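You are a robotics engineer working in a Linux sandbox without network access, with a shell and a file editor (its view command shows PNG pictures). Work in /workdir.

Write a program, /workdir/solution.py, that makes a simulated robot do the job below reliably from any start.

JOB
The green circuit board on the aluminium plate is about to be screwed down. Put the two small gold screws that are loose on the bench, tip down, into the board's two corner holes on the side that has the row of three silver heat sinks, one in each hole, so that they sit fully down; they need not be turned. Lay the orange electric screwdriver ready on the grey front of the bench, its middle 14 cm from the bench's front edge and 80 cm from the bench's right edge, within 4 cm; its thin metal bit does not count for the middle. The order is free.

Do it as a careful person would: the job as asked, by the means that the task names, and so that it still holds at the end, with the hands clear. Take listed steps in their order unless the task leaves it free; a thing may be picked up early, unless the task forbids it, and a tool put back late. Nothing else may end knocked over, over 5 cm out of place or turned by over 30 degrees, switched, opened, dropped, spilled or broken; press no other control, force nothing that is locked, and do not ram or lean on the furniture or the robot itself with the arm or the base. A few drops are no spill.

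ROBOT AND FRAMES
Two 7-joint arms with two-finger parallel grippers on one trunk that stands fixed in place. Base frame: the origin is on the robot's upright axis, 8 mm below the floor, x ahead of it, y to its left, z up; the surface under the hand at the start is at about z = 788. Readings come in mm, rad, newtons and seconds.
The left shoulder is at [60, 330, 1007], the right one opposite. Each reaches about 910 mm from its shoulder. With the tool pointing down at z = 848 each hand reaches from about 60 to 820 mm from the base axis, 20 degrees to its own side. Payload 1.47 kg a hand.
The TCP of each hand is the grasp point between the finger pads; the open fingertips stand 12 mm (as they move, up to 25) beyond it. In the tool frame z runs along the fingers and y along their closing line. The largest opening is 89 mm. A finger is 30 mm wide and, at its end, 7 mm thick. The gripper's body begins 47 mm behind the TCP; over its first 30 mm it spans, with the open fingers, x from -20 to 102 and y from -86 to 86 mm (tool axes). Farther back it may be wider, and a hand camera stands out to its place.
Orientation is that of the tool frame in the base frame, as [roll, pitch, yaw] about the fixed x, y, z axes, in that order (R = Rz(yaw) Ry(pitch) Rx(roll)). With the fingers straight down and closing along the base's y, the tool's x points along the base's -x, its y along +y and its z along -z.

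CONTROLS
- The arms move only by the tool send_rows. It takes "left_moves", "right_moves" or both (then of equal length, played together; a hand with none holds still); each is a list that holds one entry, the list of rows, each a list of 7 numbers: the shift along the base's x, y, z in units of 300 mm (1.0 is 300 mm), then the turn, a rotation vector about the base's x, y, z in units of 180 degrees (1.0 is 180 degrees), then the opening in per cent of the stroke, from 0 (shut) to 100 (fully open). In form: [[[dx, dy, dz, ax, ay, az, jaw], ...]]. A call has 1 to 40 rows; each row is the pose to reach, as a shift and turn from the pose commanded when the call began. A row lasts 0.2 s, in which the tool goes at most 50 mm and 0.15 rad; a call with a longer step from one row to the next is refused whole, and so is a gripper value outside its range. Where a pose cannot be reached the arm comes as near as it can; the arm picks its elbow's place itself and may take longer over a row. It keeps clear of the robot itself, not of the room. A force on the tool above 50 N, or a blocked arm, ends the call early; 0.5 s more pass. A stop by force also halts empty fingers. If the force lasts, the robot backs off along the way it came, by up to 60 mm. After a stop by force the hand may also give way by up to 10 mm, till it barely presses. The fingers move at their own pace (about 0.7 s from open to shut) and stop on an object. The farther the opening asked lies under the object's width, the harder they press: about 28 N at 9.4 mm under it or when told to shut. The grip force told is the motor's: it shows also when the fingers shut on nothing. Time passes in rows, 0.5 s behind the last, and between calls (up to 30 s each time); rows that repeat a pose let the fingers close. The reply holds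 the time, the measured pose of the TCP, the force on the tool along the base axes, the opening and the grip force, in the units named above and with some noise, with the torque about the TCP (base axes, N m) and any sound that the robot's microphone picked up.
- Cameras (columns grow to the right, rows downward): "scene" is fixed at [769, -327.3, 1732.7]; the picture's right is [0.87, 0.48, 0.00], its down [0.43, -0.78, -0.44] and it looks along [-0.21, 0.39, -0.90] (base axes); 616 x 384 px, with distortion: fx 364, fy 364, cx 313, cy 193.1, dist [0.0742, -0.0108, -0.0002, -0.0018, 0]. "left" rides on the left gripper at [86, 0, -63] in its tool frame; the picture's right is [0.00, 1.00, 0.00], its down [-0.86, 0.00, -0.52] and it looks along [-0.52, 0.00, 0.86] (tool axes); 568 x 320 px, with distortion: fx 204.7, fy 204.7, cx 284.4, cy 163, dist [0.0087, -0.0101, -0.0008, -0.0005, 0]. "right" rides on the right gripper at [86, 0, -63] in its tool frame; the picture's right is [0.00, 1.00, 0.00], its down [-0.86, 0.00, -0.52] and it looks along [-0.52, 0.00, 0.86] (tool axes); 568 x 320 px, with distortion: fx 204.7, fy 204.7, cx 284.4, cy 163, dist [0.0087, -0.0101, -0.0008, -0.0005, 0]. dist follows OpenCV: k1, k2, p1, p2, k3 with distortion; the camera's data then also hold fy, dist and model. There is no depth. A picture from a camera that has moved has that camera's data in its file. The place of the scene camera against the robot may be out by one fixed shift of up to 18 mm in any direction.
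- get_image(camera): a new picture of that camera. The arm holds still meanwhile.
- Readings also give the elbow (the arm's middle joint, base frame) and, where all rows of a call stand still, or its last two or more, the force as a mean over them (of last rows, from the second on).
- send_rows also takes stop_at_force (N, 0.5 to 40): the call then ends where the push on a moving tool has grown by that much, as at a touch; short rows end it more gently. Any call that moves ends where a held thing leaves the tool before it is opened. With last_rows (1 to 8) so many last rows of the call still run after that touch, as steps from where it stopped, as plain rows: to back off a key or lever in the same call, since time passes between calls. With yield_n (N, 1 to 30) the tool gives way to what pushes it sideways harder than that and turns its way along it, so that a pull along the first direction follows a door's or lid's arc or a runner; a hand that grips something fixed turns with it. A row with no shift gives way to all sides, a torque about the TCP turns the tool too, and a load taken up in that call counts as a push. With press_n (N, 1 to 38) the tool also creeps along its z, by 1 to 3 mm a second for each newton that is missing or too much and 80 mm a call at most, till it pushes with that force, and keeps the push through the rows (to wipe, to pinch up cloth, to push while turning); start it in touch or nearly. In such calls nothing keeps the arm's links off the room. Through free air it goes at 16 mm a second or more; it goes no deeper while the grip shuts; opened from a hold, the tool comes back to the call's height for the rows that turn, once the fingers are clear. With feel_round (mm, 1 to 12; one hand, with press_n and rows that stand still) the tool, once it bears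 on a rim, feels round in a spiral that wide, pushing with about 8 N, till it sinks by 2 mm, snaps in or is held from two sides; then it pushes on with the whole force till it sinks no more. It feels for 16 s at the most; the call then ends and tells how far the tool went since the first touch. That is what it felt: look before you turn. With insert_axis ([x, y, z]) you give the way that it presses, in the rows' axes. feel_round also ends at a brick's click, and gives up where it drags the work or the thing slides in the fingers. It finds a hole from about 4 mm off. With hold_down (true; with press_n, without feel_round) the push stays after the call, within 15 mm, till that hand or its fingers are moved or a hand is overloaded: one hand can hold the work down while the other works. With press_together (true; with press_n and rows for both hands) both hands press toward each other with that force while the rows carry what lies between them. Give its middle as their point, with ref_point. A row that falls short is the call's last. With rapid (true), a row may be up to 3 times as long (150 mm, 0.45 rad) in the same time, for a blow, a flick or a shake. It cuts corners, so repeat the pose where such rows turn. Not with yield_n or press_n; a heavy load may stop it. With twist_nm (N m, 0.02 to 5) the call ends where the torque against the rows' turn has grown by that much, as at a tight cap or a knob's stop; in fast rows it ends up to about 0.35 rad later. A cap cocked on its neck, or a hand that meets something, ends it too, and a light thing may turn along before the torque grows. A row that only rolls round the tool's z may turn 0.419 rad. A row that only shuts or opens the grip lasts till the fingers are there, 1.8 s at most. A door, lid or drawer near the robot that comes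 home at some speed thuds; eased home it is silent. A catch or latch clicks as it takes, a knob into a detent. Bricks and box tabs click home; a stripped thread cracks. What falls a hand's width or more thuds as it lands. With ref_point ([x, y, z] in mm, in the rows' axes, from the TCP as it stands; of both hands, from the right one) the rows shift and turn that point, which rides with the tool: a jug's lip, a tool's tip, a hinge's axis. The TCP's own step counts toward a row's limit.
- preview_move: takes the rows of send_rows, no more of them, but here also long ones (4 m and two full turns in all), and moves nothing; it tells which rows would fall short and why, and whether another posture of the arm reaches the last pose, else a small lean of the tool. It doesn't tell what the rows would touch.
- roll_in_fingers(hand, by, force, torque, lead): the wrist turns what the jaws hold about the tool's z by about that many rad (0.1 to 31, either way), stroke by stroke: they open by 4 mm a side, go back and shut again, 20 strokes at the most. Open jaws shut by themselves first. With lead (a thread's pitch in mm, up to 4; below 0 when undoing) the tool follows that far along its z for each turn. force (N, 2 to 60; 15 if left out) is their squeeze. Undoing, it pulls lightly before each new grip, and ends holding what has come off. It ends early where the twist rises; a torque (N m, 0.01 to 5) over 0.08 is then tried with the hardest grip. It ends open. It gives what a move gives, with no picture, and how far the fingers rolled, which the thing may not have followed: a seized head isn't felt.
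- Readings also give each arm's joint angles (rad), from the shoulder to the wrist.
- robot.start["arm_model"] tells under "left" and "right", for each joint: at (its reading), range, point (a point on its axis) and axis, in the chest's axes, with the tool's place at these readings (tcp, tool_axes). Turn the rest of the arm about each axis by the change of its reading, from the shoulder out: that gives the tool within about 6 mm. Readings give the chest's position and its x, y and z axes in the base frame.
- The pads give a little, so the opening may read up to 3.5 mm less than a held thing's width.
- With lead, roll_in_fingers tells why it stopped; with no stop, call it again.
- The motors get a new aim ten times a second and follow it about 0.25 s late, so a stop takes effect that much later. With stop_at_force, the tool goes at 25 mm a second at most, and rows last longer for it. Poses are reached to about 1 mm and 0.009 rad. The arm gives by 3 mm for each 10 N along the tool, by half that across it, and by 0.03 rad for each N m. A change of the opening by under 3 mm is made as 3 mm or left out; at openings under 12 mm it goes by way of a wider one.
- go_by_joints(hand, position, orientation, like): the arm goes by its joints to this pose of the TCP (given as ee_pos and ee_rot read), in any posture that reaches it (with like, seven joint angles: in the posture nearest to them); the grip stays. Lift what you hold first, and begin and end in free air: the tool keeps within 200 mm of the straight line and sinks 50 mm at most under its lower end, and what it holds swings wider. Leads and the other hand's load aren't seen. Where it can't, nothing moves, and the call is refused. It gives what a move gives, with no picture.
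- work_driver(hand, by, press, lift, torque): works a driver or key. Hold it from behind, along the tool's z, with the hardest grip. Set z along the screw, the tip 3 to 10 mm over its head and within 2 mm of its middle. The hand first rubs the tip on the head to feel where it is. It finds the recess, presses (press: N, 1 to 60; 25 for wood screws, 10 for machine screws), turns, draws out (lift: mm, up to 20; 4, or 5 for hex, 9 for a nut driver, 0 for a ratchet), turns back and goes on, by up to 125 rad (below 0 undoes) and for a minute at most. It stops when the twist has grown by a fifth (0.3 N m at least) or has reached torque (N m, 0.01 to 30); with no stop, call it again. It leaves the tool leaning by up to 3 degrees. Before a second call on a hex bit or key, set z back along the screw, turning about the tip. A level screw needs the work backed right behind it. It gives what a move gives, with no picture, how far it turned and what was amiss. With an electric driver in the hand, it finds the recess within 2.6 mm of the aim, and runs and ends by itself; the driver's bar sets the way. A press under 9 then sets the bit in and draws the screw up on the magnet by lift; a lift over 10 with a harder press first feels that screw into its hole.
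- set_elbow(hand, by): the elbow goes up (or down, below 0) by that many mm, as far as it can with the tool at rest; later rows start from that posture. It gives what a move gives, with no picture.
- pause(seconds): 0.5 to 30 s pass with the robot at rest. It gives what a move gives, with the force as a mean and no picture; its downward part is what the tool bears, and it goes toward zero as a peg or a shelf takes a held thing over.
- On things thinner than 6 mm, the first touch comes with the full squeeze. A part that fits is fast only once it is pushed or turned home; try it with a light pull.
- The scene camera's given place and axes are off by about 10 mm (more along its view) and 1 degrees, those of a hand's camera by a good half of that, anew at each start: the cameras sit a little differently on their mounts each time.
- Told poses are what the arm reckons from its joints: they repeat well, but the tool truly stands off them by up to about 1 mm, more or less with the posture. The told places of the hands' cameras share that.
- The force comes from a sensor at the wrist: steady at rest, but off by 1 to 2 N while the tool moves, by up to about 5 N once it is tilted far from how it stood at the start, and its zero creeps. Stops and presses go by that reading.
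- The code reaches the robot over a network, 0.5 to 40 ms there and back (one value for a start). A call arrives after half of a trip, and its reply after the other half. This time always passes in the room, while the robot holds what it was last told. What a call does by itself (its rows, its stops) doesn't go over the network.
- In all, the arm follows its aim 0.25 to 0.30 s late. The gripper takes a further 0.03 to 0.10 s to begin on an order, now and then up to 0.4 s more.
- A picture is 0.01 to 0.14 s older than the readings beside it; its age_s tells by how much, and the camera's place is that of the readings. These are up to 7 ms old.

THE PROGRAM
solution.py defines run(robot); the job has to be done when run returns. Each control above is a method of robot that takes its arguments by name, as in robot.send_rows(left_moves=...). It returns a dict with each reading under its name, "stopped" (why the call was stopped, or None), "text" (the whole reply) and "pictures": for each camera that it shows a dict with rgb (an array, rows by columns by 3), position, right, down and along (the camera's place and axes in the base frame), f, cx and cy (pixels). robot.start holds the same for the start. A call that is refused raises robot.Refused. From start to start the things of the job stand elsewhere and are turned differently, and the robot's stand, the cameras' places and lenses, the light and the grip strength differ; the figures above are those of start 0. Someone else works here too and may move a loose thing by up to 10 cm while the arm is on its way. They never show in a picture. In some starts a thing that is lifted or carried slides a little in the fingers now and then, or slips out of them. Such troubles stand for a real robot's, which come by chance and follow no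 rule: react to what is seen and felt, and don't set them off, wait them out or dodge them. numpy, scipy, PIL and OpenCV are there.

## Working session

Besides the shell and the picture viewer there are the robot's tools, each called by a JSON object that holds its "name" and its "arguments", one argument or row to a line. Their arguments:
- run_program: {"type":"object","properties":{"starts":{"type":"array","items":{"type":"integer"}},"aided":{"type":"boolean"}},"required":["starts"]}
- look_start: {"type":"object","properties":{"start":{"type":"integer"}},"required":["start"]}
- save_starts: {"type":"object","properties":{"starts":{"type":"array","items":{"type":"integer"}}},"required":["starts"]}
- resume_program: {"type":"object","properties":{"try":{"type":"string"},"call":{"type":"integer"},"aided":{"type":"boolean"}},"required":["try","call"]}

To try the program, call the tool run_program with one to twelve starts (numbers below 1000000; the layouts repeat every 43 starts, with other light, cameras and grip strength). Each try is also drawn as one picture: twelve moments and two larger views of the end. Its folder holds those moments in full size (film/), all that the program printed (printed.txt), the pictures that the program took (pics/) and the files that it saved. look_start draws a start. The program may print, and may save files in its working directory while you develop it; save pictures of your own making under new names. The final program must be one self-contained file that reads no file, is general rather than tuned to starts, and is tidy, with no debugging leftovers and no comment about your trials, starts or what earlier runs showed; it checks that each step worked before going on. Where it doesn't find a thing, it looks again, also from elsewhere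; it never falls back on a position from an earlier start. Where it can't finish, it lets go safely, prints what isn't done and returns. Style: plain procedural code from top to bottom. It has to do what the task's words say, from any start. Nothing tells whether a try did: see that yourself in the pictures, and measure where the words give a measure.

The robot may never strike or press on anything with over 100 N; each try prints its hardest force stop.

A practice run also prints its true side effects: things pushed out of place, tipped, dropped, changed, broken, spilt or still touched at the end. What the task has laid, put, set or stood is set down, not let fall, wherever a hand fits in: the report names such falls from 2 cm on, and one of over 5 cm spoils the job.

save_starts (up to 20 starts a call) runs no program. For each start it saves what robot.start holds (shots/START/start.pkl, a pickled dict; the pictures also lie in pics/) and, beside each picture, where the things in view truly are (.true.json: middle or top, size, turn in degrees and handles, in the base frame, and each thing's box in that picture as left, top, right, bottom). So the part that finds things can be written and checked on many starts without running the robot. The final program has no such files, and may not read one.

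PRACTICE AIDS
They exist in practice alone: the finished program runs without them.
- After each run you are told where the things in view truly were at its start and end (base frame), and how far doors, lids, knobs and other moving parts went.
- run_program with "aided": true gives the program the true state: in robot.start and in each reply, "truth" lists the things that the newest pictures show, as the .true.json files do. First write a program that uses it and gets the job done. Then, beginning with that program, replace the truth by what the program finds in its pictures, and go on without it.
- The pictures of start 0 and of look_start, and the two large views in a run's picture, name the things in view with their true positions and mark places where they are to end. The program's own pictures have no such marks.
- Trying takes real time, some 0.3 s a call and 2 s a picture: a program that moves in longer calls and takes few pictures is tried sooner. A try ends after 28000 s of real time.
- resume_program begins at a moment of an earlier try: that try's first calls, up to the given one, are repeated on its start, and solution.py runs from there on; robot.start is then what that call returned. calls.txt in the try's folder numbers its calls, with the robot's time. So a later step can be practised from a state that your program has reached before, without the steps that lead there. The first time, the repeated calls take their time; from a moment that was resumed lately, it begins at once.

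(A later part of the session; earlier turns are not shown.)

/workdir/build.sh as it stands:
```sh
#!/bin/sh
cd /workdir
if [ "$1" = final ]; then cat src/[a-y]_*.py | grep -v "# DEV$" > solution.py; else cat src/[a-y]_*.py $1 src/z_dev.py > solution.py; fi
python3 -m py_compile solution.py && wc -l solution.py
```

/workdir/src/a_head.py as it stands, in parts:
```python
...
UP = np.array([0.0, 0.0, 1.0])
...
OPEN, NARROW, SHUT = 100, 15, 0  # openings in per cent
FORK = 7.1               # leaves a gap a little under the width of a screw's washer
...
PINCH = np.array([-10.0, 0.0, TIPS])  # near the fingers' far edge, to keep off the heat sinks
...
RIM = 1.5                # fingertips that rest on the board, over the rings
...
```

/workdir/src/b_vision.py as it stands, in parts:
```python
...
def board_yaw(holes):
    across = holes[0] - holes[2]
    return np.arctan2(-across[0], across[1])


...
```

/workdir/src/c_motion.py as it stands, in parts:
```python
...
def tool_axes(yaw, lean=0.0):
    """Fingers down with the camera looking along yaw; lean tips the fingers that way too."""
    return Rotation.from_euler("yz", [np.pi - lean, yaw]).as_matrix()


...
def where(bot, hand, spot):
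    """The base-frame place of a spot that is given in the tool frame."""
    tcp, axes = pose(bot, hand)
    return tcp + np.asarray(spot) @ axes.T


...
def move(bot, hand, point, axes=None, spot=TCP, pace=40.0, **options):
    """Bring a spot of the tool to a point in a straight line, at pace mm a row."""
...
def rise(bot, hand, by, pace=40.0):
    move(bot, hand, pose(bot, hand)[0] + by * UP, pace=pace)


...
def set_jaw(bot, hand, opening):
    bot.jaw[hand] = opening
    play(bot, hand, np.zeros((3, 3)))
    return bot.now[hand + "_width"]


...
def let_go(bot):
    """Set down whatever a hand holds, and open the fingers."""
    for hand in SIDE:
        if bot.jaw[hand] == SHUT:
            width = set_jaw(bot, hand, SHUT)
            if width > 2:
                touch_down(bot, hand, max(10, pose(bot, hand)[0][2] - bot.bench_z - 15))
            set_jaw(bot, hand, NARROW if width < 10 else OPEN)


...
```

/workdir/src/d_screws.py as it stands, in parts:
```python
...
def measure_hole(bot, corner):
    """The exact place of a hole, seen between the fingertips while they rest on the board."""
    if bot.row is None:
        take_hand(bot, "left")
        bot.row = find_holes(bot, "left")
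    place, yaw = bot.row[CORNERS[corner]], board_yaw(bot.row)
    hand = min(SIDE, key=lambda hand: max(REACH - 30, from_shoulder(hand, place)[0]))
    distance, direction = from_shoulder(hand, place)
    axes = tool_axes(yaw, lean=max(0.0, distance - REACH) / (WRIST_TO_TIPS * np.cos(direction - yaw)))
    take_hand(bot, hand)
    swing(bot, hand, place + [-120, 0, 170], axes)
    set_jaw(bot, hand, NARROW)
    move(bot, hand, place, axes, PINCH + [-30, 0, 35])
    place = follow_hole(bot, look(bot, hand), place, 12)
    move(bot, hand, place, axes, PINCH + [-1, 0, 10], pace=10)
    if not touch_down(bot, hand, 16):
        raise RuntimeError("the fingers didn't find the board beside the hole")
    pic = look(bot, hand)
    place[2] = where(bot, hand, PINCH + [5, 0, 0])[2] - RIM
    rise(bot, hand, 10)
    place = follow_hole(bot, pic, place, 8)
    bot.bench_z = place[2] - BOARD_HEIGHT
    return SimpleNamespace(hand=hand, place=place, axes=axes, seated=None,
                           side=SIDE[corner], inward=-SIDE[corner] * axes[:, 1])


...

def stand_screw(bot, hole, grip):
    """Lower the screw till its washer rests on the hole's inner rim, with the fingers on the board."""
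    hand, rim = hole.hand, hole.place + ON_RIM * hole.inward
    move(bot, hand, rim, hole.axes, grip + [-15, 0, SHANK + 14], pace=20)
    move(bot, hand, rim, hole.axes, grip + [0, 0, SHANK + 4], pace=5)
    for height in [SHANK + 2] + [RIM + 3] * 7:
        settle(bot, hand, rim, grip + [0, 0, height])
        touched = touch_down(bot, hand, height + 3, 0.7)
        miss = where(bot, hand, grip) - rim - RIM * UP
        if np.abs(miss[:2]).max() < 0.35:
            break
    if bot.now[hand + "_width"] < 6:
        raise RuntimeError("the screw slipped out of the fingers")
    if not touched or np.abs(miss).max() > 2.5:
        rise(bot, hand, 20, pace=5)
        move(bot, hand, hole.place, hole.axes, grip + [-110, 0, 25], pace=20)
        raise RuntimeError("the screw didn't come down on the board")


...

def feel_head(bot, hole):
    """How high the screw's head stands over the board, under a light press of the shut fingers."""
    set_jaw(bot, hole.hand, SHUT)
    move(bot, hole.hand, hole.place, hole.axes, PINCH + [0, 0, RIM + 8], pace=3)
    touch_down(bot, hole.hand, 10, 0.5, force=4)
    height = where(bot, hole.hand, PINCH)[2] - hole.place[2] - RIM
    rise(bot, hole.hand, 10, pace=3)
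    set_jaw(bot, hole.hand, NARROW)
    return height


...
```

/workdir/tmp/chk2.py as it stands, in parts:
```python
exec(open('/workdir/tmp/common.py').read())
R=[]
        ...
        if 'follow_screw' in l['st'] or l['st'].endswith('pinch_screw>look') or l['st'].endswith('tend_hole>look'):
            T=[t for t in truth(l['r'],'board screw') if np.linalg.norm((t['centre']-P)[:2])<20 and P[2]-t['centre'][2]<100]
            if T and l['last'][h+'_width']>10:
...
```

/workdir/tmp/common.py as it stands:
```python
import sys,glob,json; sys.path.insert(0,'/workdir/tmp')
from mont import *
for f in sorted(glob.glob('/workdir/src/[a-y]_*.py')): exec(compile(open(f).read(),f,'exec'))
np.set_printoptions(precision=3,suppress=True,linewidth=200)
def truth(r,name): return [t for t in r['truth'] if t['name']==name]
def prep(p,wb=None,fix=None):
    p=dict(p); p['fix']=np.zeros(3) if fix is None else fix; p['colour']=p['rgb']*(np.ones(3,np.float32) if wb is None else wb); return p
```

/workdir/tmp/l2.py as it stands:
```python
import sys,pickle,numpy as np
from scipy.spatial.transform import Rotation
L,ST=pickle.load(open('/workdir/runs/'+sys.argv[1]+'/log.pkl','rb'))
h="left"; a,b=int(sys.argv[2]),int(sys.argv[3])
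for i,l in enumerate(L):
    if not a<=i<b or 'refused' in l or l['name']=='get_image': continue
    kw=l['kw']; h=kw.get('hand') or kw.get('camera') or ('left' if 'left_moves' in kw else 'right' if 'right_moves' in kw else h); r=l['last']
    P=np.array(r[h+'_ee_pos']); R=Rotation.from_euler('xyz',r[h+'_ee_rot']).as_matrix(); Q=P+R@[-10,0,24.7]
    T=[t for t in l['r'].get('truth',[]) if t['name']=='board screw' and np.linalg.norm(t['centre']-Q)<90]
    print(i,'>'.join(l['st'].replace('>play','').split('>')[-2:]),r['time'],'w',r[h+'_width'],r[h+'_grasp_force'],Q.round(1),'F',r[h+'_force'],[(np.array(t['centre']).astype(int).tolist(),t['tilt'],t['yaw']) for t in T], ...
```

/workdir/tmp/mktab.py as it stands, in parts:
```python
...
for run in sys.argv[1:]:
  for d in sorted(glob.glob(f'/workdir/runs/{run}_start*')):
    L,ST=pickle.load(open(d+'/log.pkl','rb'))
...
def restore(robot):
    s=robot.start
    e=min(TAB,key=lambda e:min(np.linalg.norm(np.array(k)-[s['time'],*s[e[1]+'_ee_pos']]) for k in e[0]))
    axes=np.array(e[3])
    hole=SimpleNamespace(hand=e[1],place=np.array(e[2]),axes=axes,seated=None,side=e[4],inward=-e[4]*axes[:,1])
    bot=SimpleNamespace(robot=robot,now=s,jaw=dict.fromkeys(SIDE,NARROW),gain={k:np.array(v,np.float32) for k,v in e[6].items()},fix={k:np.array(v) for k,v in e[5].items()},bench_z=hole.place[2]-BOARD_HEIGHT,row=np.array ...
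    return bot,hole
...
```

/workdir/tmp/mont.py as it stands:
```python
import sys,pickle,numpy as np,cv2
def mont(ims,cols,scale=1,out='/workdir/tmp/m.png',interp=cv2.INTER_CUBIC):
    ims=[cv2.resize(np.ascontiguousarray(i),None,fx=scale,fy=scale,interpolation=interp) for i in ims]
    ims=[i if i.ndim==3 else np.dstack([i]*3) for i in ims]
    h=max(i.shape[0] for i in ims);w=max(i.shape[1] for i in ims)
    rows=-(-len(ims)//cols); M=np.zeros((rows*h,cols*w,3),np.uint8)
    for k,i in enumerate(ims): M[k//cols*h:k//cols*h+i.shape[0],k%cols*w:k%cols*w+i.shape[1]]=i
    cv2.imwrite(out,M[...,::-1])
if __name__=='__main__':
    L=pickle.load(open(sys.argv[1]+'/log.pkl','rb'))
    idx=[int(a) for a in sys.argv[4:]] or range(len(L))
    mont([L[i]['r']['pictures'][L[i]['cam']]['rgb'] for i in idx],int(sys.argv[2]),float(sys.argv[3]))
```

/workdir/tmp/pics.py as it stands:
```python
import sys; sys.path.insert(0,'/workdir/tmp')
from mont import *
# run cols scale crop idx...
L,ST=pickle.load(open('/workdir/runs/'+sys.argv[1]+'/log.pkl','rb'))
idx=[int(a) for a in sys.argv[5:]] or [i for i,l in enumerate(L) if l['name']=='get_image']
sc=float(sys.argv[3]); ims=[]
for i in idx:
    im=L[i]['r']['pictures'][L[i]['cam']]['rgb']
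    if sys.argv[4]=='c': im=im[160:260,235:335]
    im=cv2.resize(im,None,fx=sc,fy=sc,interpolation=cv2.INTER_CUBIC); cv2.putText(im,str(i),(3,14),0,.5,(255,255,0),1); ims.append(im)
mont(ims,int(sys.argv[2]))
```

```bash
cd /workdir && python3 tmp/l2.py 040_start43016 150 200 | cut -c1-150; python3 tmp/l2.py 040_start43016 805 828 | cut -c1-150; python3 - <<'EOF'
import pickle
L,ST=pickle.load(open('/workdir/runs/040_start43016/log.pkl','rb'))
print([i for i,l in enumerate(L) if l['name']=='get_image' and (165<i<200 or 805<i<828)])
EOF
python3 tmp/pics.py 040_start43016 2 1.5 f 171 182 188 194
```

```text
150 stand_screw>move 194.9 w 7.0 27.7 [702.8 -10.7 793.1] F [0.0, -0.1, 0.1] [([702, -11, 791], 3, -85.0)]  
151 stand_screw>settle 196.7 w 7.0 27.9 [703.3  -9.9 792.5] F [0.0, -0.1, 0.3] [([702, -10, 791], 3, -85.0)]  
152 stand_screw>settle 198.4 w 7.0 27.7 [703.4 -10.1 792.4] F [0.1, -0.2, 0.1] [([702, -10, 791], 3, -85.0)]  
153 stand_screw>settle 200.2 w 7.0 27.9 [703.5 -10.1 791.6] F [0.1, -0.3, 0.2] [([702, -10, 790], 3, -85.0)]  
154 stand_screw>settle 202.0 w 7.0 27.4 [703.3 -10.2 791. ] F [-0.1, -0.3, 0.2] [([702, -11, 789], 3, -85.0)]  
155 touch_down>creep 205.7 w 7.0 27.2 [703.5 -10.  783. ] F [-0.3, -0.3, 0.5] [([703, -10, 781], 3, -85.0)] stopped in row 16 (right hand): the force 
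156 seat_screw>set_jaw 207.1 w 13.3 0.1 [703.6 -10.  783.2] F [0.2, -0.4, 0.8] [([702, -10, 781], 0, -85.0)]  
157 seat_screw>move 208.2 w 13.3 0.1 [702.4 -10.7 789.5] F [-0.2, -0.1, -0.2] [([702, -10, 781], 0, -85.0)]  
158 seat_screw>set_jaw 209.6 w 6.2 0.1 [702.5 -10.7 789.5] F [-0.3, -0.2, 0.1] [([702, -10, 781], 0, -85.0)]  
159 guide>creep 213.3 w 6.2 0.1 [703.5 -10.2 785.5] F [0.3, -0.3, 0.0] [([703, -11, 781], 1, -85.0)]  
160 guide>creep 216.7 w 6.6 0.5 [703.3 -13.9 784.8] F [0.3, 0.5, 1.9] [([702, -14, 781], 2, -89.0)]  
161 guide>creep 217.7 w 6.6 0.2 [703.2 -14.  784.8] F [0.1, -0.1, 1.0] [([702, -14, 781], 1, -89.0)]  
162 guide>creep 219.5 w 7.0 1.0 [703.3 -13.7 783.7] F [0.1, 0.0, -0.1] [([703, -14, 781], 14, -100.0)] stopped in row 6 (right hand): the force on the
163 guide>creep 221.3 w 7.0 1.1 [704.1 -12.5 785.8] F [-0.2, -0.1, 0.1] [([703, -13, 783], 14, -100.0)]  
164 guide>creep 223.4 w 7.0 1.3 [703.6 -14.4 784.8] F [0.1, 0.1, -0.1] [([702, -15, 782], 15, -100.0)]  
165 guide>creep 224.8 w 7.0 1.1 [702.8 -13.  784.6] F [0.2, -0.2, 0.2] [([702, -13, 782], 15, -100.0)]  
166 guide>creep 227.4 w 7.0 1.7 [703.5 -13.5 783.1] F [0.0, -0.4, 0.6] [([702, -13, 781], 17, -101.0)] stopped in row 10 (right hand): the force on th
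167 seat_screw>set_jaw 228.8 w 12.9 0.1 [703.5 -14.3 783.2] F [0.4, -0.3, 0.6] [([714, -21, 771], 0, -34.0)]  
168 rise>move 230.3 w 13.3 0.1 [703.6 -13.7 795. ] F [-0.2, 0.0, 0.2] [([714, -21, 771], 0, -34.0)]  
169 tend_hole>move 231.1 w 13.3 0.1 [702.7 -13.7 794.7] F [0.1, 0.0, 0.2] [([714, -21, 771], 0, -34.0)]  
170 tend_hole>look 232.2 w 13.3 0.0 [702.6 -13.5 794.8] F [0.2, 0.1, 0.3] [([714, -21, 771], 0, -34.0)]  
172 rise>move 233.4 w 13.3 0.0 [702.7 -13.6 820.3] F [0.0, 0.0, 0.0] [([714, -21, 771], 0, -34.0)]  
173 swing>move 234.8 w 13.3 0.1 [643.4 -14.7 925.7] F [0.1, -0.2, 0.4] []  
174 find_screw>swing 235.8 w 13.3 0.1 [547.3 100.3 927.1] F [-0.1, 0.0, 0.3] []  
175 find_screw>look 237.0 w 13.3 0.0 [547.6  99.9 926.6] F [0.0, 0.0, 0.4] []  
177 find_screw>swing 237.8 w 13.3 0.1 [537.6 115.2 927. ] F [0.0, -0.1, 0.0] []  
178 find_screw>look 239.0 w 13.3 0.0 [537.3 115.5 927. ] F [-0.3, 0.0, 0.3] []  
180 find_screw>swing 240.9 w 13.3 0.0 [631.8 -12.4 926.7] F [0.2, 0.0, 0.2] []  
181 find_screw>look 242.0 w 13.3 0.1 [631.8 -12.2 926.6] F [-0.1, -0.1, 0.3] []  
183 pinch_screw>move 244.0 w 13.3 0.0 [711.6 -23.  839. ] F [-0.2, -0.1, 0.0] []  
184 pinch_screw>look 245.2 w 13.3 0.0 [711.6 -23.1 839. ] F [-0.1, -0.1, 0.2] []  
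186 pinch_screw>creep 248.4 w 13.3 0.1 [710.7 -21.4 788.4] F [0.0, -0.1, 0.2] [([714, -21, 771], 0, -34.0)]  
187 pinch_screw>look 249.5 w 13.3 0.1 [710.9 -21.4 788.9] F [-0.2, 0.2, 0.3] [([714, -21, 771], 0, -34.0)]  
189 pinch_screw>move 251.1 w 13.3 0.0 [711.8 -21.8 788.1] F [0.0, 0.0, 0.3] [([714, -21, 771], 0, -34.0)]  
190 pinch_screw>settle 252.9 w 13.3 0.0 [711.3 -21.9 787.6] F [-0.1, -0.1, 0.1] [([714, -21, 771], 0, -34.0)]  
191 pinch_screw>settle 254.6 w 13.3 0.1 [711.2 -21.9 787.7] F [0.0, 0.0, 0.0] [([714, -21, 771], 0, -34.0)]  
192 pinch_screw>settle 256.4 w 13.3 0.0 [711.5 -20.9 788.6] F [0.2, 0.0, 0.1] [([714, -21, 771], 0, -34.0)]  
193 pinch_screw>settle 258.1 w 13.3 0.1 [711.2 -21.1 788.1] F [0.0, 0.0, 0.2] [([714, -21, 771], 0, -34.0)]  
194 pinch_screw>settle 259.9 w 13.3 0.1 [712.2 -21.7 788.4] F [-0.1, 0.0, 0.1] [([714, -21, 771], 0, -34.0)]  
195 pinch_screw>settle 261.7 w 13.3 0.0 [710.9 -21.2 788.4] F [0.0, 0.0, 0.1] [([714, -21, 771], 0, -34.0)]  
196 pinch_screw>settle 263.4 w 13.3 0.0 [711.9 -21.7 788.5] F [-0.2, -0.2, 0.2] [([714, -21, 771], 0, -34.0)]  
197 pinch_screw>settle 265.2 w 13.3 0.1 [711.8 -21.5 788.4] F [0.3, 0.1, 0.2] [([714, -21, 771], 0, -34.0)]  
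198 touch_down>creep 268.1 w 13.3 0.0 [711.9 -21.3 783.4] F [-0.2, -0.1, 0.7] [([714, -21, 771], 0, -34.0)] stopped in row 12 (right hand): the force 
199 rise>move 269.2 w 13.3 0.1 [711.5 -21.3 808.4] F [-0.3, 0.0, -0.1] [([714, -21, 771], 0, -34.0)]  
805 pinch_screw>move 998.9 w 13.3 0.0 [700.3 -21.8 847.8] F [-0.5, -0.4, -1.1] [([714, -21, 771], 0, -34.0)]  
806 pinch_screw>look 1000.0 w 13.3 0.1 [700.8 -21.5 848.2] F [-0.4, -0.2, -0.5] [([714, -21, 771], 0, -34.0)]  
808 pinch_screw>creep 1003.2 w 13.3 0.1 [704.  -22.1 798.2] F [-0.5, -0.1, -0.4] [([714, -21, 771], 0, -34.0)]  
809 pinch_screw>look 1004.4 w 13.3 0.0 [703.9 -22.  798.4] F [-0.4, -0.2, -0.4] [([714, -21, 771], 0, -34.0)]  
811 pinch_screw>move 1005.2 w 13.3 0.1 [701.5 -22.2 797.9] F [-0.4, -0.4, -0.4] [([714, -21, 771], 0, -34.0)]  
812 pinch_screw>settle 1006.9 w 13.3 0.1 [701.7 -22.4 798.9] F [-0.2, -0.4, -0.5] [([714, -21, 771], 0, -34.0)]  
813 pinch_screw>settle 1008.7 w 13.3 0.1 [702.3 -23.1 798.5] F [-0.4, -0.4, -0.4] [([714, -21, 771], 0, -34.0)]  
814 pinch_screw>settle 1010.5 w 13.3 0.0 [701.7 -23.2 797.8] F [-0.5, -0.5, -0.3] [([714, -21, 771], 0, -34.0)]  
815 pinch_screw>settle 1012.2 w 13.3 0.1 [701.8 -22.7 798.8] F [-0.4, -0.4, -0.3] [([714, -21, 771], 0, -34.0)]  
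816 touch_down>creep 1018.2 w 13.3 0.1 [702.4 -22.7 783.1] F [-0.4, -0.6, 0.2] [([714, -21, 771], 0, -34.0)] stopped in row 27 (right hand): the force
817 pinch_screw>look 1019.3 w 13.3 0.2 [702.4 -22.6 783.1] F [-0.5, -0.6, -0.1] [([714, -21, 771], 0, -34.0)]  
819 pinch_screw>move 1020.4 w 13.3 0.1 [699.2 -22.7 787.7] F [-0.5, -0.6, -0.5] [([714, -21, 771], 0, -34.0)]  
820 pinch_screw>settle 1022.1 w 13.3 0.1 [699.5 -23.  786.9] F [-0.4, -0.4, -0.4] [([714, -21, 771], 0, -34.0)]  
821 pinch_screw>settle 1023.9 w 13.3 0.0 [699.2 -23.  787.4] F [-0.4, -0.4, -0.3] [([714, -21, 771], 0, -34.0)]  
822 touch_down>creep 1026.6 w 13.3 0.0 [699.  -22.6 782.7] F [-0.5, -0.6, 0.0] [([714, -21, 771], 0, -34.0)] stopped in row 11 (right hand): the force
823 pinch_screw>look 1027.7 w 13.3 0.0 [699.  -22.5 782.8] F [-0.6, -0.7, -0.5] [([714, -21, 771], 0, -34.0)]  
825 pinch_screw>set_jaw 1029.1 w 0.0 21.0 [699.  -22.9 782.5] F [-0.5, -0.5, -0.4] [([714, -21, 771], 0, -34.0)]  
826 rise>move 1030.7 w 0.0 21.2 [698.9 -23.  794.6] F [-0.2, -0.5, -0.9] [([714, -21, 771], 0, -34.0)]  
827 let_go>set_jaw 1031.8 w 0.0 21.2 [698.9 -23.1 794.3] F [-0.3, -0.4, -0.7] [([714, -21, 771], 0, -34.0)]  
[171, 176, 179, 182, 185, 188, 807, 810, 818, 824]Traceback (most recent call last):
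  File "/workdir/tmp/pics.py", line 8, in <module>
    im=L[i]['r']['pictures'][L[i]['cam']]['rgb']
       ~~~~~~~~~~~~~~~~~~~~~^^^^^^^^^^^^^
KeyError: None
```

```bash
cd /workdir && python3 - <<'EOF'
import pickle,cv2,numpy as np
L,ST=pickle.load(open('/workdir/runs/040_start43016/log.pkl','rb'))
ims=[cv2.resize(L[i]['r']['pictures'][L[i]['cam']]['rgb'][100:280,184:384],None,fx=4,fy=4,interpolation=cv2.INTER_CUBIC) for i in (171,182,185,188)]
cv2.imwrite('/workdir/tmp/m.png',np.vstack([np.hstack(ims[:2]),np.hstack(ims[2:])])[...,::-1])
EOF
```

```text
(no output)
```

View /workdir/tmp/m.png

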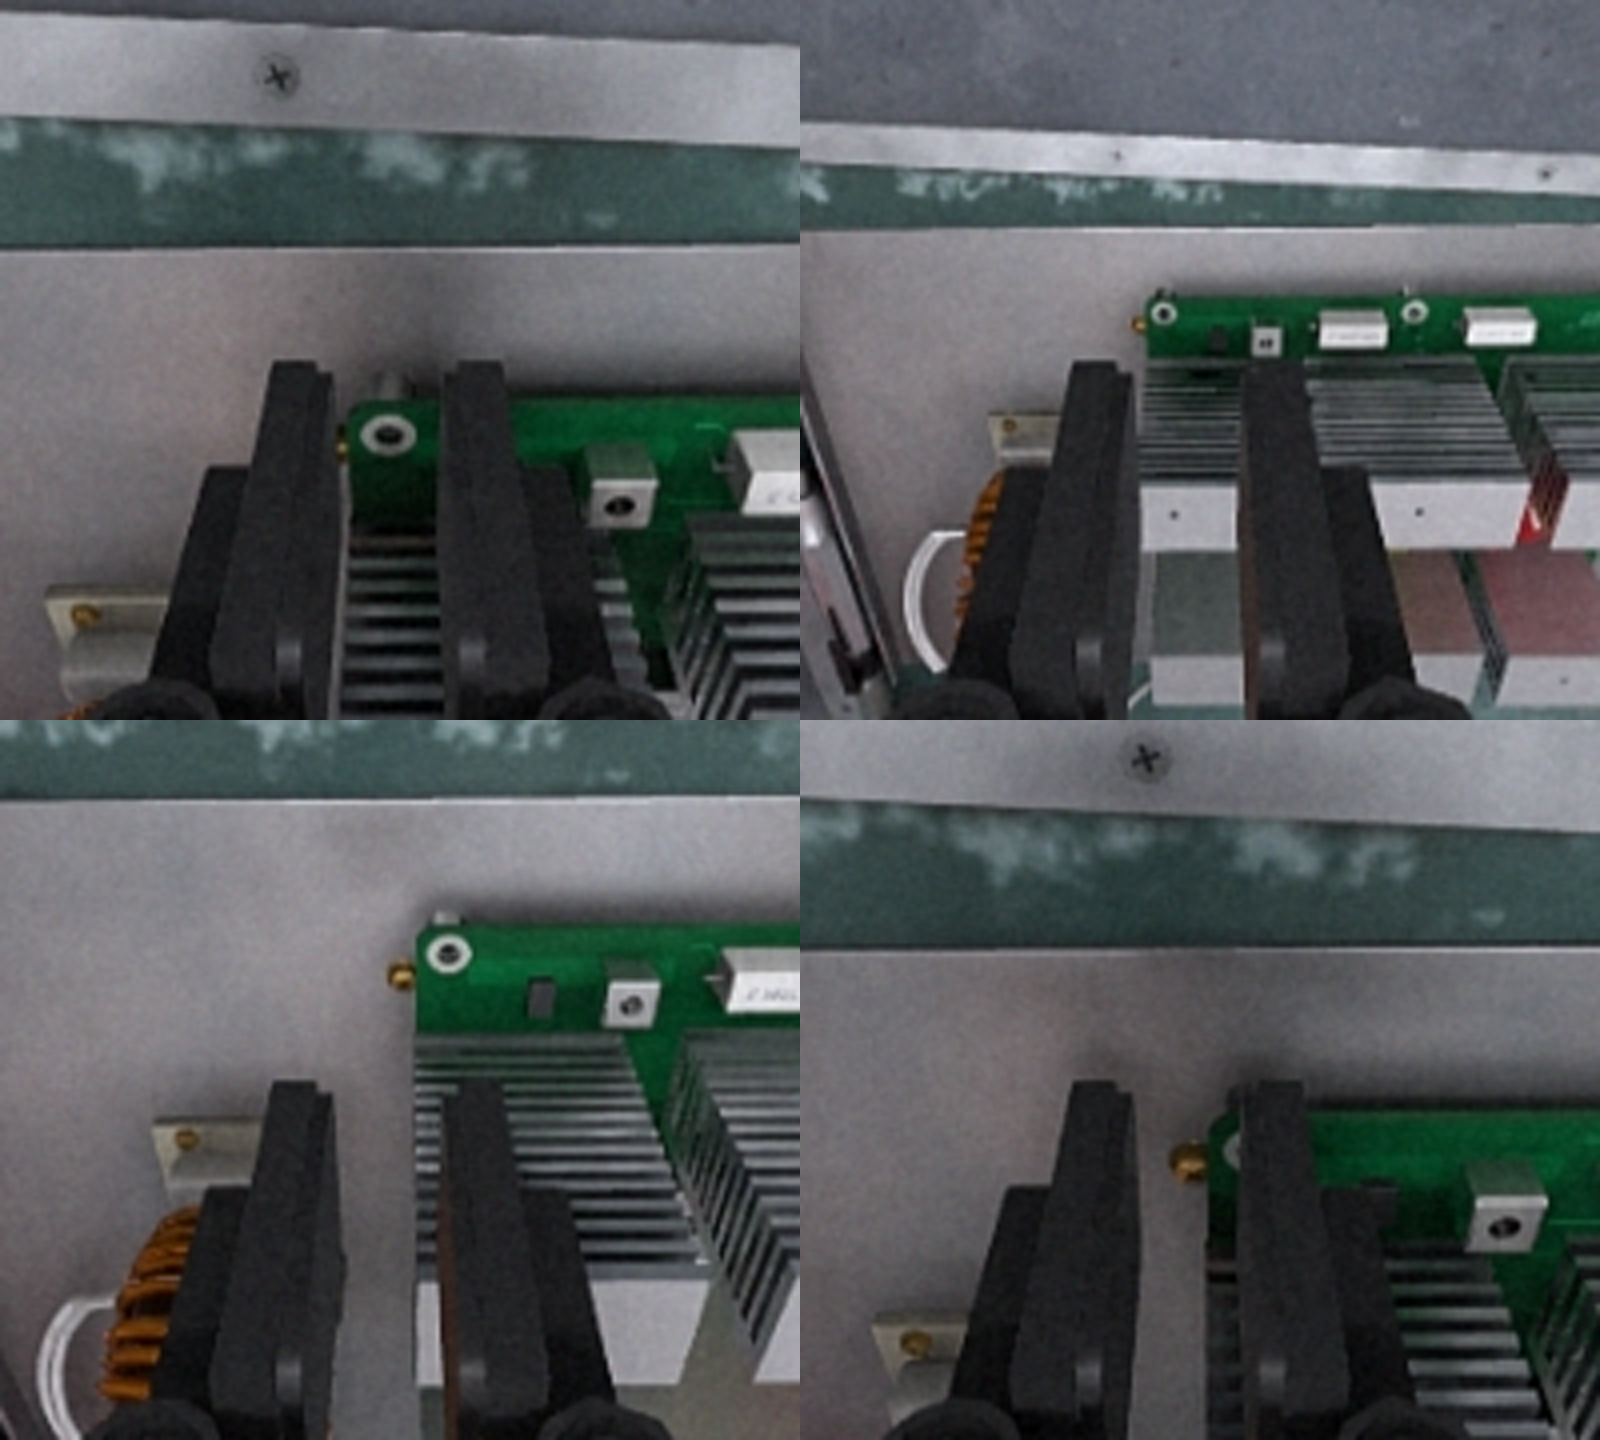

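```bash
cd /workdir && cat > tmp/seat2.py <<'EOF'
exec(open('/workdir/tmp/common.py').read())
rows=[]
for run in sys.argv[1:]:
  for d in sorted(glob.glob(f'/workdir/runs/{run}_start*')):
    L,ST=pickle.load(open(d+'/log.pkl','rb'))
    for n,args,_ in ST.get('seat_screw',[]):
        hole=args[0]; h=hole.hand; i=n-1
        while 'seat_screw' in L[i]['st']: i-=1
        G=[k for k in range(i,n) if 'guide' in L[k]['st']]
        def Q(k):
            r=L[k]['last']; P=np.array(r[h+'_ee_pos'])+Rotation.from_euler('xyz',r[h+'_ee_rot']).as_matrix()@PINCH-hole.place-RIM*UP
            return np.array([P@-hole.axes[:,0],P@hole.inward,P[2]]).round(1)
        W=lambda k:L[k]['last'][h+'_width']
        def tilt(k):
            T=[t for t in L[k]['r'].get('truth',[]) if t['name']=='board screw' and np.linalg.norm(t['centre']-hole.place)<20]
            return T[0]['tilt'] if T else -1
        f=[x for x in ST.get('feel_head',[]) if 0<x[0]-n<10]
        ok=bool(f) and f[0][2]<3
        rows.append((ok,W(G[-1])-W(G[0]-1)>0.3 or W(G[-1])>W(i)-.2,f"{d[14:]} {i} {h[0]} wash {W(i)} gap {W(G[0]-1)} W {[W(k) for k in G]} z {[float(Q(k)[2]) for k in G]} t {[tilt(k) for k in G]} end {Q(G[-1])[:2]}".replace(', ',',')))
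from collections import Counter
print(Counter((a,b) for a,b,_ in rows))
for a,b,c in rows:
    if not a or b: print('OK ' if a else 'BAD', 'W' if b else '-', c[:260])
EOF
python3 tmp/seat2.py 036 037 038 040
```

```text
Counter({(np.True_, False): 65, (np.True_, True): 26, (False, True): 5, (False, False): 2})
BAD W 036_start173 180 r wash 7.3 gap 6.4 W [6.4,6.8,6.8,6.8] z [2.2,2.1,2.1,-0.1] t [0,30,30,34] end [-0.2 -0.2]
OK  W 036_start173 239 r wash 7.3 gap 6.4 W [6.4,6.4,6.4,6.8] z [2.2,2.6,1.6,-0.2] t [0,0,0,0] end [ 0.8 -0.3]
OK  W 036_start175 70 l wash 7.2 gap 6.4 W [6.4,6.4,6.4,6.8] z [2.0,1.7,1.6,0.0] t [0,0,0,0] end [-0.   0.5]
OK  W 036_start179 77 l wash 7.2 gap 6.4 W [6.8,6.4,6.4,6.8] z [2.1,1.8,1.8,0.1] t [1,0,0,0] end [-0.3  0.1]
OK  W 036_start186 79 l wash 7.1 gap 6.0 W [6.5,6.8,6.8,7.1] z [2.6,2.2,1.6,-0.0] t [0,4,13,20] end [-0.8  0.2]
OK  W 036_start187 86 l wash 7.1 gap 6.0 W [6.4,6.0,6.0,6.4] z [2.7,2.0,2.0,0.8] t [0,0,0,0] end [0.6 0.4]
OK  W 036_start187 184 r wash 7.1 gap 6.0 W [6.4,6.0,6.0,6.4] z [2.6,2.1,2.2,-0.1] t [0,0,0,0] end [-0.6  0.4]
BAD - 036_start190 85 l wash 7.3 gap 6.4 W [6.4,6.4,6.4,6.4] z [2.2,2.3,2.3,-0.2] t [0,136,136,136] end [ 1.  -0.6]
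OK  W 036_start190 147 l wash 7.3 gap 6.4 W [6.8,6.8,6.8,6.8] z [2.5,2.2,2.0,-0.3] t [0,0,0,0] end [0.2 0.2]
OK  W 036_start190 219 l wash 7.3 gap 6.4 W [6.4,7.3,7.3,7.3] z [2.5,2.6,1.5,-0.0] t [0,18,18,17] end [0.7 0.4]
OK  W 037_start215 69 l wash 7.0 gap 6.2 W [6.2,6.2,6.2,6.6] z [2.1,2.3,2.3,-0.2] t [0,7,0,0] end [ 0.2 -0.2]
OK  W 037_start217 156 r wash 7.2 gap 6.4 W [6.8,6.8,6.8,6.8] z [2.4,2.4,1.1,-0.4] t [0,0,0,0] end [ 0.8 -0.2]
OK  W 037_start218 167 l wash 7.2 gap 6.1 W [6.5,6.1,6.1,6.5] z [2.4,1.6,2.9,-0.1] t [0,0,0,0] end [0.3 0.1]
OK  W 037_start227 212 r wash 7.2 gap 6.3 W [6.3,6.3,6.3,6.9] z [2.4,2.0,2.1,-0.2] t [0,0,0,0] end [ 0.  -0.2]
OK  W 037_start228 74 l wash 7.2 gap 6.4 W [6.8,6.4,6.4,6.8] z [2.6,2.0,2.1,0.5] t [0,0,0,0] end [ 0.  -0.2]
OK  W 037_start228 160 r wash 7.2 gap 6.4 W [6.8,6.4,6.4,6.8] z [2.5,2.1,2.2,-0.2] t [0,0,0,0] end [-0.5 -0. ]
OK  W 037_start230 174 r wash 7.1 gap 6.1 W [6.5,6.8,6.1,6.5] z [2.4,2.1,1.7,0.6] t [0,5,0,0] end [0.6 0.3]
OK  W 037_start232 185 r wash 7.2 gap 6.4 W [6.4,6.4,6.8,7.2] z [2.9,2.0,1.6,0.1] t [0,0,11,22] end [-0.2 -0.3]
OK  W 037_start233 157 l wash 7.1 gap 6.3 W [6.7,6.7,6.7,6.7] z [2.2,1.9,1.9,-0.1] t [0,17,17,0] end [ 0.6 -0.5]
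BAD W 037_start234 197 r wash 7.1 gap 6.5 W [6.5,6.5,6.5,6.8,6.8,6.8,6.8,7.1] z [2.5,2.6,2.4,2.1,2.3,2.5,2.1,0.1] t [1,2,1,8,9,8,9,26] end [0.4 0.4]
OK  W 038_start43004 173 r wash 7.1 gap 6.1 W [6.1,6.1,6.1,6.5] z [2.9,2.4,2.2,0.4] t [-1,-1,-1,-1] end [-0.   0.1]
OK  W 038_start43005 68 l wash 7.2 gap 6.1 W [6.4,6.7,6.1,6.4] z [2.3,2.0,1.8,-0.1] t [-1,-1,-1,-1] end [-0.5 -0.4]
OK  W 038_start43006 150 l wash 7.1 gap 6.0 W [6.4,6.4,6.0,6.4] z [2.4,2.5,1.4,0.1] t [-1,-1,-1,-1] end [ 0.6 -0.2]
BAD W 038_start43009 77 l wash 7.0 gap 5.9 W [6.3,5.9,5.9,6.3] z [3.1,1.4,1.5,0.4] t [-1,-1,-1,-1] end [0.3 0.9]
BAD - 038_start43010 73 l wash 7.1 gap 6.5 W [6.8,6.8,6.8,6.8] z [2.2,0.9,2.2,-0.2] t [-1,-1,-1,-1] end [-0.1  0.2]
OK  W 038_start43011 77 l wash 7.1 gap 6.4 W [6.9,6.4,6.4,6.9] z [2.1,1.8,1.8,0.0] t [-1,-1,-1,-1] end [ 0.  -0.3]
BAD W 038_start86012 82 l wash 7.3 gap 6.4 W [6.4,6.4,7.3,7.3] z [3.2,1.0,2.2,-0.3] t [-1,-1,-1,-1] end [-0.   0.5]
OK  W 038_start86014 183 l wash 7.2 gap 6.4 W [6.4,6.4,6.4,6.8] z [2.6,2.1,1.4,0.1] t [-1,-1,-1,-1] end [0.4 0.4]
OK  W 040_start43000 74 l wash 7.2 gap 6.1 W [6.5,6.1,6.1,6.5] z [2.4,2.2,1.4,-0.0] t [0,0,0,0] end [0.3 0.3]
OK  W 040_start43008 78 l wash 7.1 gap 6.0 W [6.0,6.0,6.0,6.4,6.0,6.0,6.0,6.4] z [4.3,4.1,4.0,2.0,2.6,2.4,2.2,0.7] t [0,3,4,34,34,36,38,52] end [-0.5 -0.3]
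OK  W 040_start43009 75 l wash 7.0 gap 6.3 W [6.7,6.7,6.7,6.7] z [2.1,2.2,2.1,-0.1] t [0,10,10,0] end [ 0.8 -0.3]
BAD W 040_start43016 155 r wash 7.0 gap 6.2 W [6.2,6.6,6.6,7.0,7.0,7.0,7.0,7.0] z [2.7,2.0,2.0,1.0,3.0,2.0,1.8,0.3] t [1,2,1,14,14,15,15,17] end [0.1 0. ]
OK  W 040_start91 160 r wash 7.2 gap 6.1 W [6.1,6.1,6.1,6.5] z [3.4,1.8,2.7,0.4] t [2,0,0,0] end [-0.4 -0.1]
```

```bash
cd /workdir && python3 - <<'EOF'
def sub(p,a,b):
    p='/workdir/src/'+p; s=open(p).read(); assert s.count(a)==1,(p,a); open(p,'w').write(s.replace(a,b))
sub('c_motion.py',"""        if bot.jaw[hand] == SHUT:
            width = set_jaw(bot, hand, SHUT)
""","""        if bot.jaw[hand] < NARROW:
            width = set_jaw(bot, hand, bot.jaw[hand])
""")
sub('d_screws.py',"""def stand_screw(bot""","""def withdraw_screw(bot, hole):
    \"\"\"Take a screw back over the bare bench, where it can be let go safely.\"\"\"
    rise(bot, hole.hand, 15, pace=2)
    move(bot, hole.hand, hole.place, tool_axes(board_yaw(bot.row)), PINCH + [-130, 0, 15], pace=10)


def stand_screw(bot""")
sub('d_screws.py',"""        rise(bot, hand, 20, pace=5)
        move(bot, hand, hole.place, hole.axes, grip + [-110, 0, 25], pace=20)
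""","""        withdraw_screw(bot, hole)
""")
sub('d_screws.py',"""            break
    set_jaw(bot, hand, NARROW)
    rise(bot, hand, 12, pace=3)
""","""            break
    if bot.now[hand + "_width"] > washer - 0.15:
        withdraw_screw(bot, hole)
        raise RuntimeError("the screw got wedged between the fingers")
    set_jaw(bot, hand, NARROW)
    rise(bot, hand, 12, pace=3)
""")
EOF
python3 tmp/mktab.py 036 037 038 040; cat > tmp/e16.py <<'EOF'
def run(robot):
    bot,hole=restore(robot); h=hole.hand; bot.jaw[h]=FORK
    def show(tag):
        T=robot.get_image(camera=h)['truth']; P=where(bot,h,PINCH)
        print(tag,(P-hole.place).round().astype(int),bot.now[h+'_width'],[((t['centre']-P).round().astype(int).tolist(),t['tilt']) for t in T if t['name']=='board screw' and np.linalg.norm(t['centre']-P)<150])
    show('a'); withdraw_screw(bot,hole); show('b'); let_go(bot); show('c')
EOF
./build.sh "tmp/tab.py tmp/e16.py"; python3 - <<'EOF'
import pickle
for d,i in (('036_start186',79),('036_start190',219),('037_start232',185),('037_start234',197),('038_start86012',82),('040_start43016',155)):
    L,ST=pickle.load(open(f'/workdir/runs/{d}/log.pkl','rb')); k=i+1
    while 'seat_screw' in L[k]['st']: k+=1
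    while 'guide' not in L[k]['st']: k-=1
    print(d,k+1)
EOF
```

```text
908 solution.py
036_start186 93
036_start190 235
037_start232 199
037_start234 237
038_start86012 106
040_start43016 167
```

{"name": "resume_program", "arguments": {
  "try": "040_start43016",
  "call": 167,
  "aided": true
}}

```text
start 43016: the program ran to its end; ended at 242 s after 8 calls; force stops 0; side effects: none; picture: runs/041_start43016/film.png
truly, at the start (base frame, mm): near left screw hole top [680.0, 151.0, 780.0], turned -85.0 degrees; near right screw hole top [703.0, -14.0, 780.0], turned -85.0 degrees; electric screwdriver middle [647.0, -297.0, 792.0], turned -156.0 degrees; grey bench front top [443.0, 193.0, 770.0], turned -85.0 degrees; direction switch middle [649.0, -293.0, 817.0], slid to 0.0 (shut 0.0, open 9.0); screwdriver trigger middle [699.0, -298.0, 792.0], turned to -0.0 degrees (shut 0.0, open 6.0); bright blue parts bin middle [606.0, 453.0, 793.0], turned -87.0 degrees; torque ring middle [738.0, -253.0, 792.0], turned to 0.0 degrees (shut -60.0, open 60.0); power board middle [763.0, 79.0, 810.0], turned -82.0 degrees
truly, at the end (base frame, mm): near left screw hole top [680.0, 151.0, 780.0], turned -85.0 degrees; board screw middle [574.0, -31.0, 769.0], turned -101.0 degrees; near right screw hole top [703.0, -14.0, 780.0], turned -85.0 degrees; electric screwdriver middle [647.0, -297.0, 792.0], turned -156.0 degrees; grey bench front top [443.0, 193.0, 770.0], turned -85.0 degrees; power board middle [763.0, 79.0, 810.0], turned -82.0 degrees; aluminium chassis plate middle [785.0, 57.0, 818.0], turned -82.0 degrees; air screwdriver bit middle [789.0, -147.0, 779.0], turned to 0.0 degrees (shut 0.0, open 360.0); direction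 switch middle [649.0, -293.0, 817.0], slid to 0.0 (shut 0.0, open 9.0); torque ring middle [738.0, -253.0, 792.0], turned to 0.0 degrees (shut -60.0, open 60.0); thermistor wire middle [849.0, -19.0, 826.0]; screwdriver bit middle [775.0, -237.0, 792.0], turned to -0.0 degrees (shut 0.0, open 360.0); sensor lead middle [860.0, -96.0, 786.0]; air screwdriver middle [886.0, -134.0, 779.0], turned 8.0 degrees; air screwdriver lever middle [902.0, -131.0, 792.0], turned to -0.0 degrees (shut 0.0, open 6.0); choke lead middle [920.0, -14.0, 819.0]
truly, parts that move: direction switch slides from 0 (shut) to 9 (open) mm: 0 at the start, 0 to 0 on the way, 0 at the end; screwdriver trigger turns from 0 (shut) to 6 (open) degrees: -0 at the start, -0 to -0 on the way, -0 at the end; torque ring turns from -60 (shut) to 60 (open) degrees: 0 at the start, 0 to 0 on the way, 0 at the end; air screwdriver bit turns from 0 (shut) to 360 (open) degrees: 0 at the start, 0 to 0 on the way, 0 at the end; screwdriver bit turns from 0 (shut) to 360 (open) degrees: -0 at the start, -0 to -0 on the way, -0 at the end; air screwdriver lever turns from 0 (shut) to 6 (open) degrees: -0 at the start, -0 to -0 on the way, -0 at the end
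a [0 0 2] 7.0 [([-2, 0, -2], 17)]
b [-129  -17   15] 7.0 [([-1, 1, -1], 19)]
c [-129  -18  -10] 12.9 [([0, 0, -2], 0)]
```

{"name": "resume_program", "arguments": {
  "try": "037_start234",
  "call": 237,
  "aided": true
}}

```text
start 234: the program ran to its end; ended at 348 s after 8 calls; force stops 0; side effects: none; picture: runs/042_start234/film.png
truly, at the start (base frame, mm): board screw middle [418.0, 153.0, 775.0], turned -93.0 degrees; near left screw hole top [605.0, 52.0, 786.0], turned -93.0 degrees; near right screw hole top [607.0, -115.0, 786.0], turned -93.0 degrees; electric screwdriver middle [520.0, -382.0, 799.0], turned -122.0 degrees; grey bench front top [376.0, 125.0, 777.0], turned -93.0 degrees; direction switch middle [519.0, -377.0, 823.0], slid to 0.0 (shut 0.0, open 9.0); torque ring middle [571.0, -295.0, 799.0], turned to -0.0 degrees (shut -60.0, open 60.0); screwdriver bit middle [593.0, -260.0, 799.0], turned to -0.0 degrees (shut 0.0, open 360.0); screwdriver trigger middle [564.0, -354.0, 799.0], turned to -0.0 degrees (shut 0.0, open 6.0); air screwdriver bit middle [674.0, -258.0, 785.0], turned to 0.0 degrees (shut 0.0, open 360.0); aluminium chassis plate middle [697.0, -55.0, 824.0], turned -90.0 degrees; power board middle [678.0, -31.0, 816.0], turned -90.0 degrees; thermistor wire middle [750.0, -140.0, 832.0]; sensor lead middle [751.0, -221.0, 792.0]; sensor lead middle [751.0, -217.0, 792.0]; coiled air hose middle [817.0, -368.0, 1036.0]
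truly, at the end (base frame, mm): near left screw hole top [605.0, 52.0, 786.0], turned -93.0 degrees; board screw middle [475.0, -117.0, 775.0], turned -104.0 degrees; near right screw hole top [607.0, -115.0, 786.0], turned -93.0 degrees; electric screwdriver middle [520.0, -382.0, 799.0], turned -122.0 degrees; grey bench front top [376.0, 125.0, 777.0], turned -93.0 degrees; screwdriver bit middle [593.0, -260.0, 799.0], turned to -0.0 degrees (shut 0.0, open 360.0); torque ring middle [571.0, -295.0, 799.0], turned to -0.0 degrees (shut -60.0, open 60.0); power board middle [678.0, -31.0, 816.0], turned -90.0 degrees; aluminium chassis plate middle [697.0, -55.0, 824.0], turned -90.0 degrees; air screwdriver bit middle [674.0, -258.0, 785.0], turned to 0.0 degrees (shut 0.0, open 360.0); screwdriver trigger middle [564.0, -354.0, 799.0], turned to -0.0 degrees (shut 0.0, open 6.0); direction switch middle [519.0, -377.0, 823.0], slid to 0.0 (shut 0.0, open 9.0); thermistor wire middle [750.0, -140.0, 832.0]; air screwdriver middle [772.0, -258.0, 785.0], turned 0.0 degrees; air screwdriver lever middle [788.0, -258.0, 799.0], turned to -0.0 degrees (shut 0.0, open 6.0); choke lead middle [821.0, -144.0, 826.0]
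truly, parts that move: direction switch slides from 0 (shut) to 9 (open) mm: 0 at the start, 0 to 0 on the way, 0 at the end; torque ring turns from -60 (shut) to 60 (open) degrees: -0 at the start, -0 to -0 on the way, -0 at the end; screwdriver bit turns from 0 (shut) to 360 (open) degrees: -0 at the start, -0 to -0 on the way, -0 at the end; screwdriver trigger turns from 0 (shut) to 6 (open) degrees: -0 at the start, -0 to -0 on the way, -0 at the end; air screwdriver bit turns from 0 (shut) to 360 (open) degrees: 0 at the start, 0 to 0 on the way, 0 at the end; air screwdriver lever turns from 0 (shut) to 6 (open) degrees: -0 at the start, -0 to -0 on the way, -0 at the end
a [0 0 1] 7.1 [([-2, -1, -2], 26)]
b [-130    0   14] 6.8 [([-1, -2, -2], 35)]
c [-130    0  -10] 13.6 [([-1, -2, -2], 0)]
```

{"name": "resume_program", "arguments": {
  "try": "038_start86012",
  "call": 106,
  "aided": true
}}

```text
start 86012: the program ran to its end; ended at 162 s after 8 calls; force stops 0; side effects: none; picture: runs/043_start86012/film.png
truly, at the start (base frame, mm): near left screw hole top [698.0, 112.0, 796.0], turned -93.0 degrees; near right screw hole top [697.0, -55.0, 796.0], turned -93.0 degrees; electric screwdriver middle [594.0, -306.0, 809.0], turned -135.0 degrees; grey bench front top [469.0, 187.0, 787.0], turned -93.0 degrees; direction switch middle [595.0, -301.0, 833.0], slid to 0.0 (shut 0.0, open 9.0); bright blue parts bin middle [667.0, 421.0, 810.0], turned -95.0 degrees; torque ring middle [663.0, -233.0, 809.0], turned to 0.0 degrees (shut -60.0, open 60.0); screwdriver trigger middle [643.0, -289.0, 809.0], turned to -0.0 degrees (shut 0.0, open 6.0); power board middle [770.0, 29.0, 826.0], turned -90.0 degrees; screwdriver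 bit middle [693.0, -204.0, 809.0], turned to -0.0 degrees (shut 0.0, open 360.0)
truly, at the end (base frame, mm): board screw middle [568.0, 114.0, 785.0], turned -109.0 degrees; near left screw hole top [698.0, 112.0, 796.0], turned -93.0 degrees; board screw middle [502.0, 45.0, 785.0], turned -93.0 degrees; near right screw hole top [697.0, -55.0, 796.0], turned -93.0 degrees; electric screwdriver middle [594.0, -306.0, 809.0], turned -135.0 degrees; grey bench front top [469.0, 187.0, 787.0], turned -93.0 degrees; power board middle [770.0, 29.0, 826.0], turned -90.0 degrees; aluminium chassis plate middle [789.0, 4.0, 834.0], turned -90.0 degrees; bright blue parts bin middle [667.0, 421.0, 810.0], turned -95.0 degrees; screwdriver bit middle [693.0, -204.0, 809.0], turned to -0.0 degrees (shut 0.0, open 360.0); thermistor wire middle [841.0, -81.0, 842.0]; dark blue parts bin middle [742.0, 411.0, 807.0], turned -95.0 degrees; torque ring middle [663.0, -233.0, 809.0], turned to 0.0 degrees (shut -60.0, open 60.0); air screwdriver bit middle [764.0, -198.0, 795.0], turned to 0.0 degrees (shut 0.0, open 360.0); dark green screw box middle [823.0, 382.0, 813.0], turned -95.0 degrees; direction switch middle [595.0, -301.0, 833.0], slid to 0.0 (shut 0.0, open 9.0)
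truly, parts that move: direction switch slides from 0 (shut) to 9 (open) mm: 0 at the start, 0 to 0 on the way, 0 at the end; torque ring turns from -60 (shut) to 60 (open) degrees: 0 at the start, 0 to 0 on the way, 0 at the end; screwdriver trigger turns from 0 (shut) to 6 (open) degrees: -0 at the start, -0 to -0 on the way, -0 at the end; screwdriver bit turns from 0 (shut) to 360 (open) degrees: -0 at the start, -0 to -0 on the way, -0 at the end; air screwdriver bit turns from 0 (shut) to 360 (open) degrees: 0 at the start, 0 to 0 on the way, 0 at the end
a [0 0 1] 7.3 [([-1, 1, -2], 12)]
b [-130    1   15] 6.8 [([0, 1, -1], 24), ([-65, -68, -28], 0)]
c [-129    0  -11] 13.6 [([0, 2, -2], 0), ([-66, -67, -2], 0)]
```

{"name": "resume_program", "arguments": {
  "try": "037_start232",
  "call": 199,
  "aided": true
}}

```text
start 232: the program ran to its end; ended at 300 s after 8 calls; force stops 0; side effects: none; picture: runs/044_start232/film.png
truly, at the start (base frame, mm): near left screw hole top [660.0, 120.0, 787.0], turned -92.0 degrees; near right screw hole top [663.0, -47.0, 787.0], turned -92.0 degrees; electric screwdriver middle [608.0, -303.0, 800.0], turned -132.0 degrees; grey bench front top [430.0, 190.0, 778.0], turned -92.0 degrees; direction switch middle [608.0, -298.0, 824.0], slid to 0.0 (shut 0.0, open 9.0); screwdriver trigger middle [656.0, -283.0, 800.0], turned to -0.0 degrees (shut 0.0, open 6.0); torque ring middle [673.0, -226.0, 800.0], turned to -0.0 degrees (shut -60.0, open 60.0); screwdriver bit middle [701.0, -196.0, 800.0], turned to -0.0 degrees (shut 0.0, open 360.0); power board middle [734.0, 38.0, 817.0], turned -89.0 degrees; bright blue parts bin middle [624.0, 428.0, 801.0], turned -94.0 degrees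; air screwdriver bit middle [732.0, -189.0, 786.0], turned to 0.0 degrees (shut 0.0, open 360.0); dark blue parts bin middle [699.0, 419.0, 798.0], turned -93.0 degrees; aluminium chassis plate middle [753.0, 14.0, 825.0], turned -89.0 degrees
truly, at the end (base frame, mm): board screw middle [660.0, 120.0, 786.0], turned -102.0 degrees; near left screw hole top [660.0, 120.0, 787.0], turned -92.0 degrees; board screw middle [557.0, 20.0, 781.0], turned -162.0 degrees; near right screw hole top [663.0, -47.0, 787.0], turned -92.0 degrees; electric screwdriver middle [608.0, -303.0, 800.0], turned -132.0 degrees; grey bench front top [430.0, 190.0, 778.0], turned -92.0 degrees; power board middle [734.0, 38.0, 817.0], turned -89.0 degrees; screwdriver bit middle [701.0, -196.0, 800.0], turned to -0.0 degrees (shut 0.0, open 360.0); torque ring middle [673.0, -226.0, 800.0], turned to -0.0 degrees (shut -60.0, open 60.0); aluminium chassis plate middle [753.0, 14.0, 825.0], turned -89.0 degrees; air screwdriver bit middle [732.0, -189.0, 786.0], turned to 0.0 degrees (shut 0.0, open 360.0); direction switch middle [608.0, -298.0, 824.0], slid to 0.0 (shut 0.0, open 9.0); screwdriver trigger middle [656.0, -283.0, 800.0], turned to -0.0 degrees (shut 0.0, open 6.0); thermistor wire middle [807.0, -70.0, 833.0]; sensor lead middle [809.0, -148.0, 793.0]; sensor lead middle [809.0, -151.0, 793.0]
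truly, parts that move: direction switch slides from 0 (shut) to 9 (open) mm: 0 at the start, 0 to 0 on the way, 0 at the end; screwdriver trigger turns from 0 (shut) to 6 (open) degrees: -0 at the start, -0 to -0 on the way, -0 at the end; torque ring turns from -60 (shut) to 60 (open) degrees: -0 at the start, -0 to -0 on the way, -0 at the end; screwdriver bit turns from 0 (shut) to 360 (open) degrees: -0 at the start, -0 to -0 on the way, -0 at the end; air screwdriver bit turns from 0 (shut) to 360 (open) degrees: 0 at the start, 0 to 0 on the way, 0 at the end; air screwdriver lever turns from 0 (shut) to 6 (open) degrees: -0 at the start, -0 to -0 on the way, -0 at the end
a [0 0 2] 7.2 [([1, 0, -2], 22)]
b [-130   -3   15] 7.2 [([2, 0, -3], 20)]
c [-130   -3  -10] 12.7 [([23, 71, 3], 80)]
```

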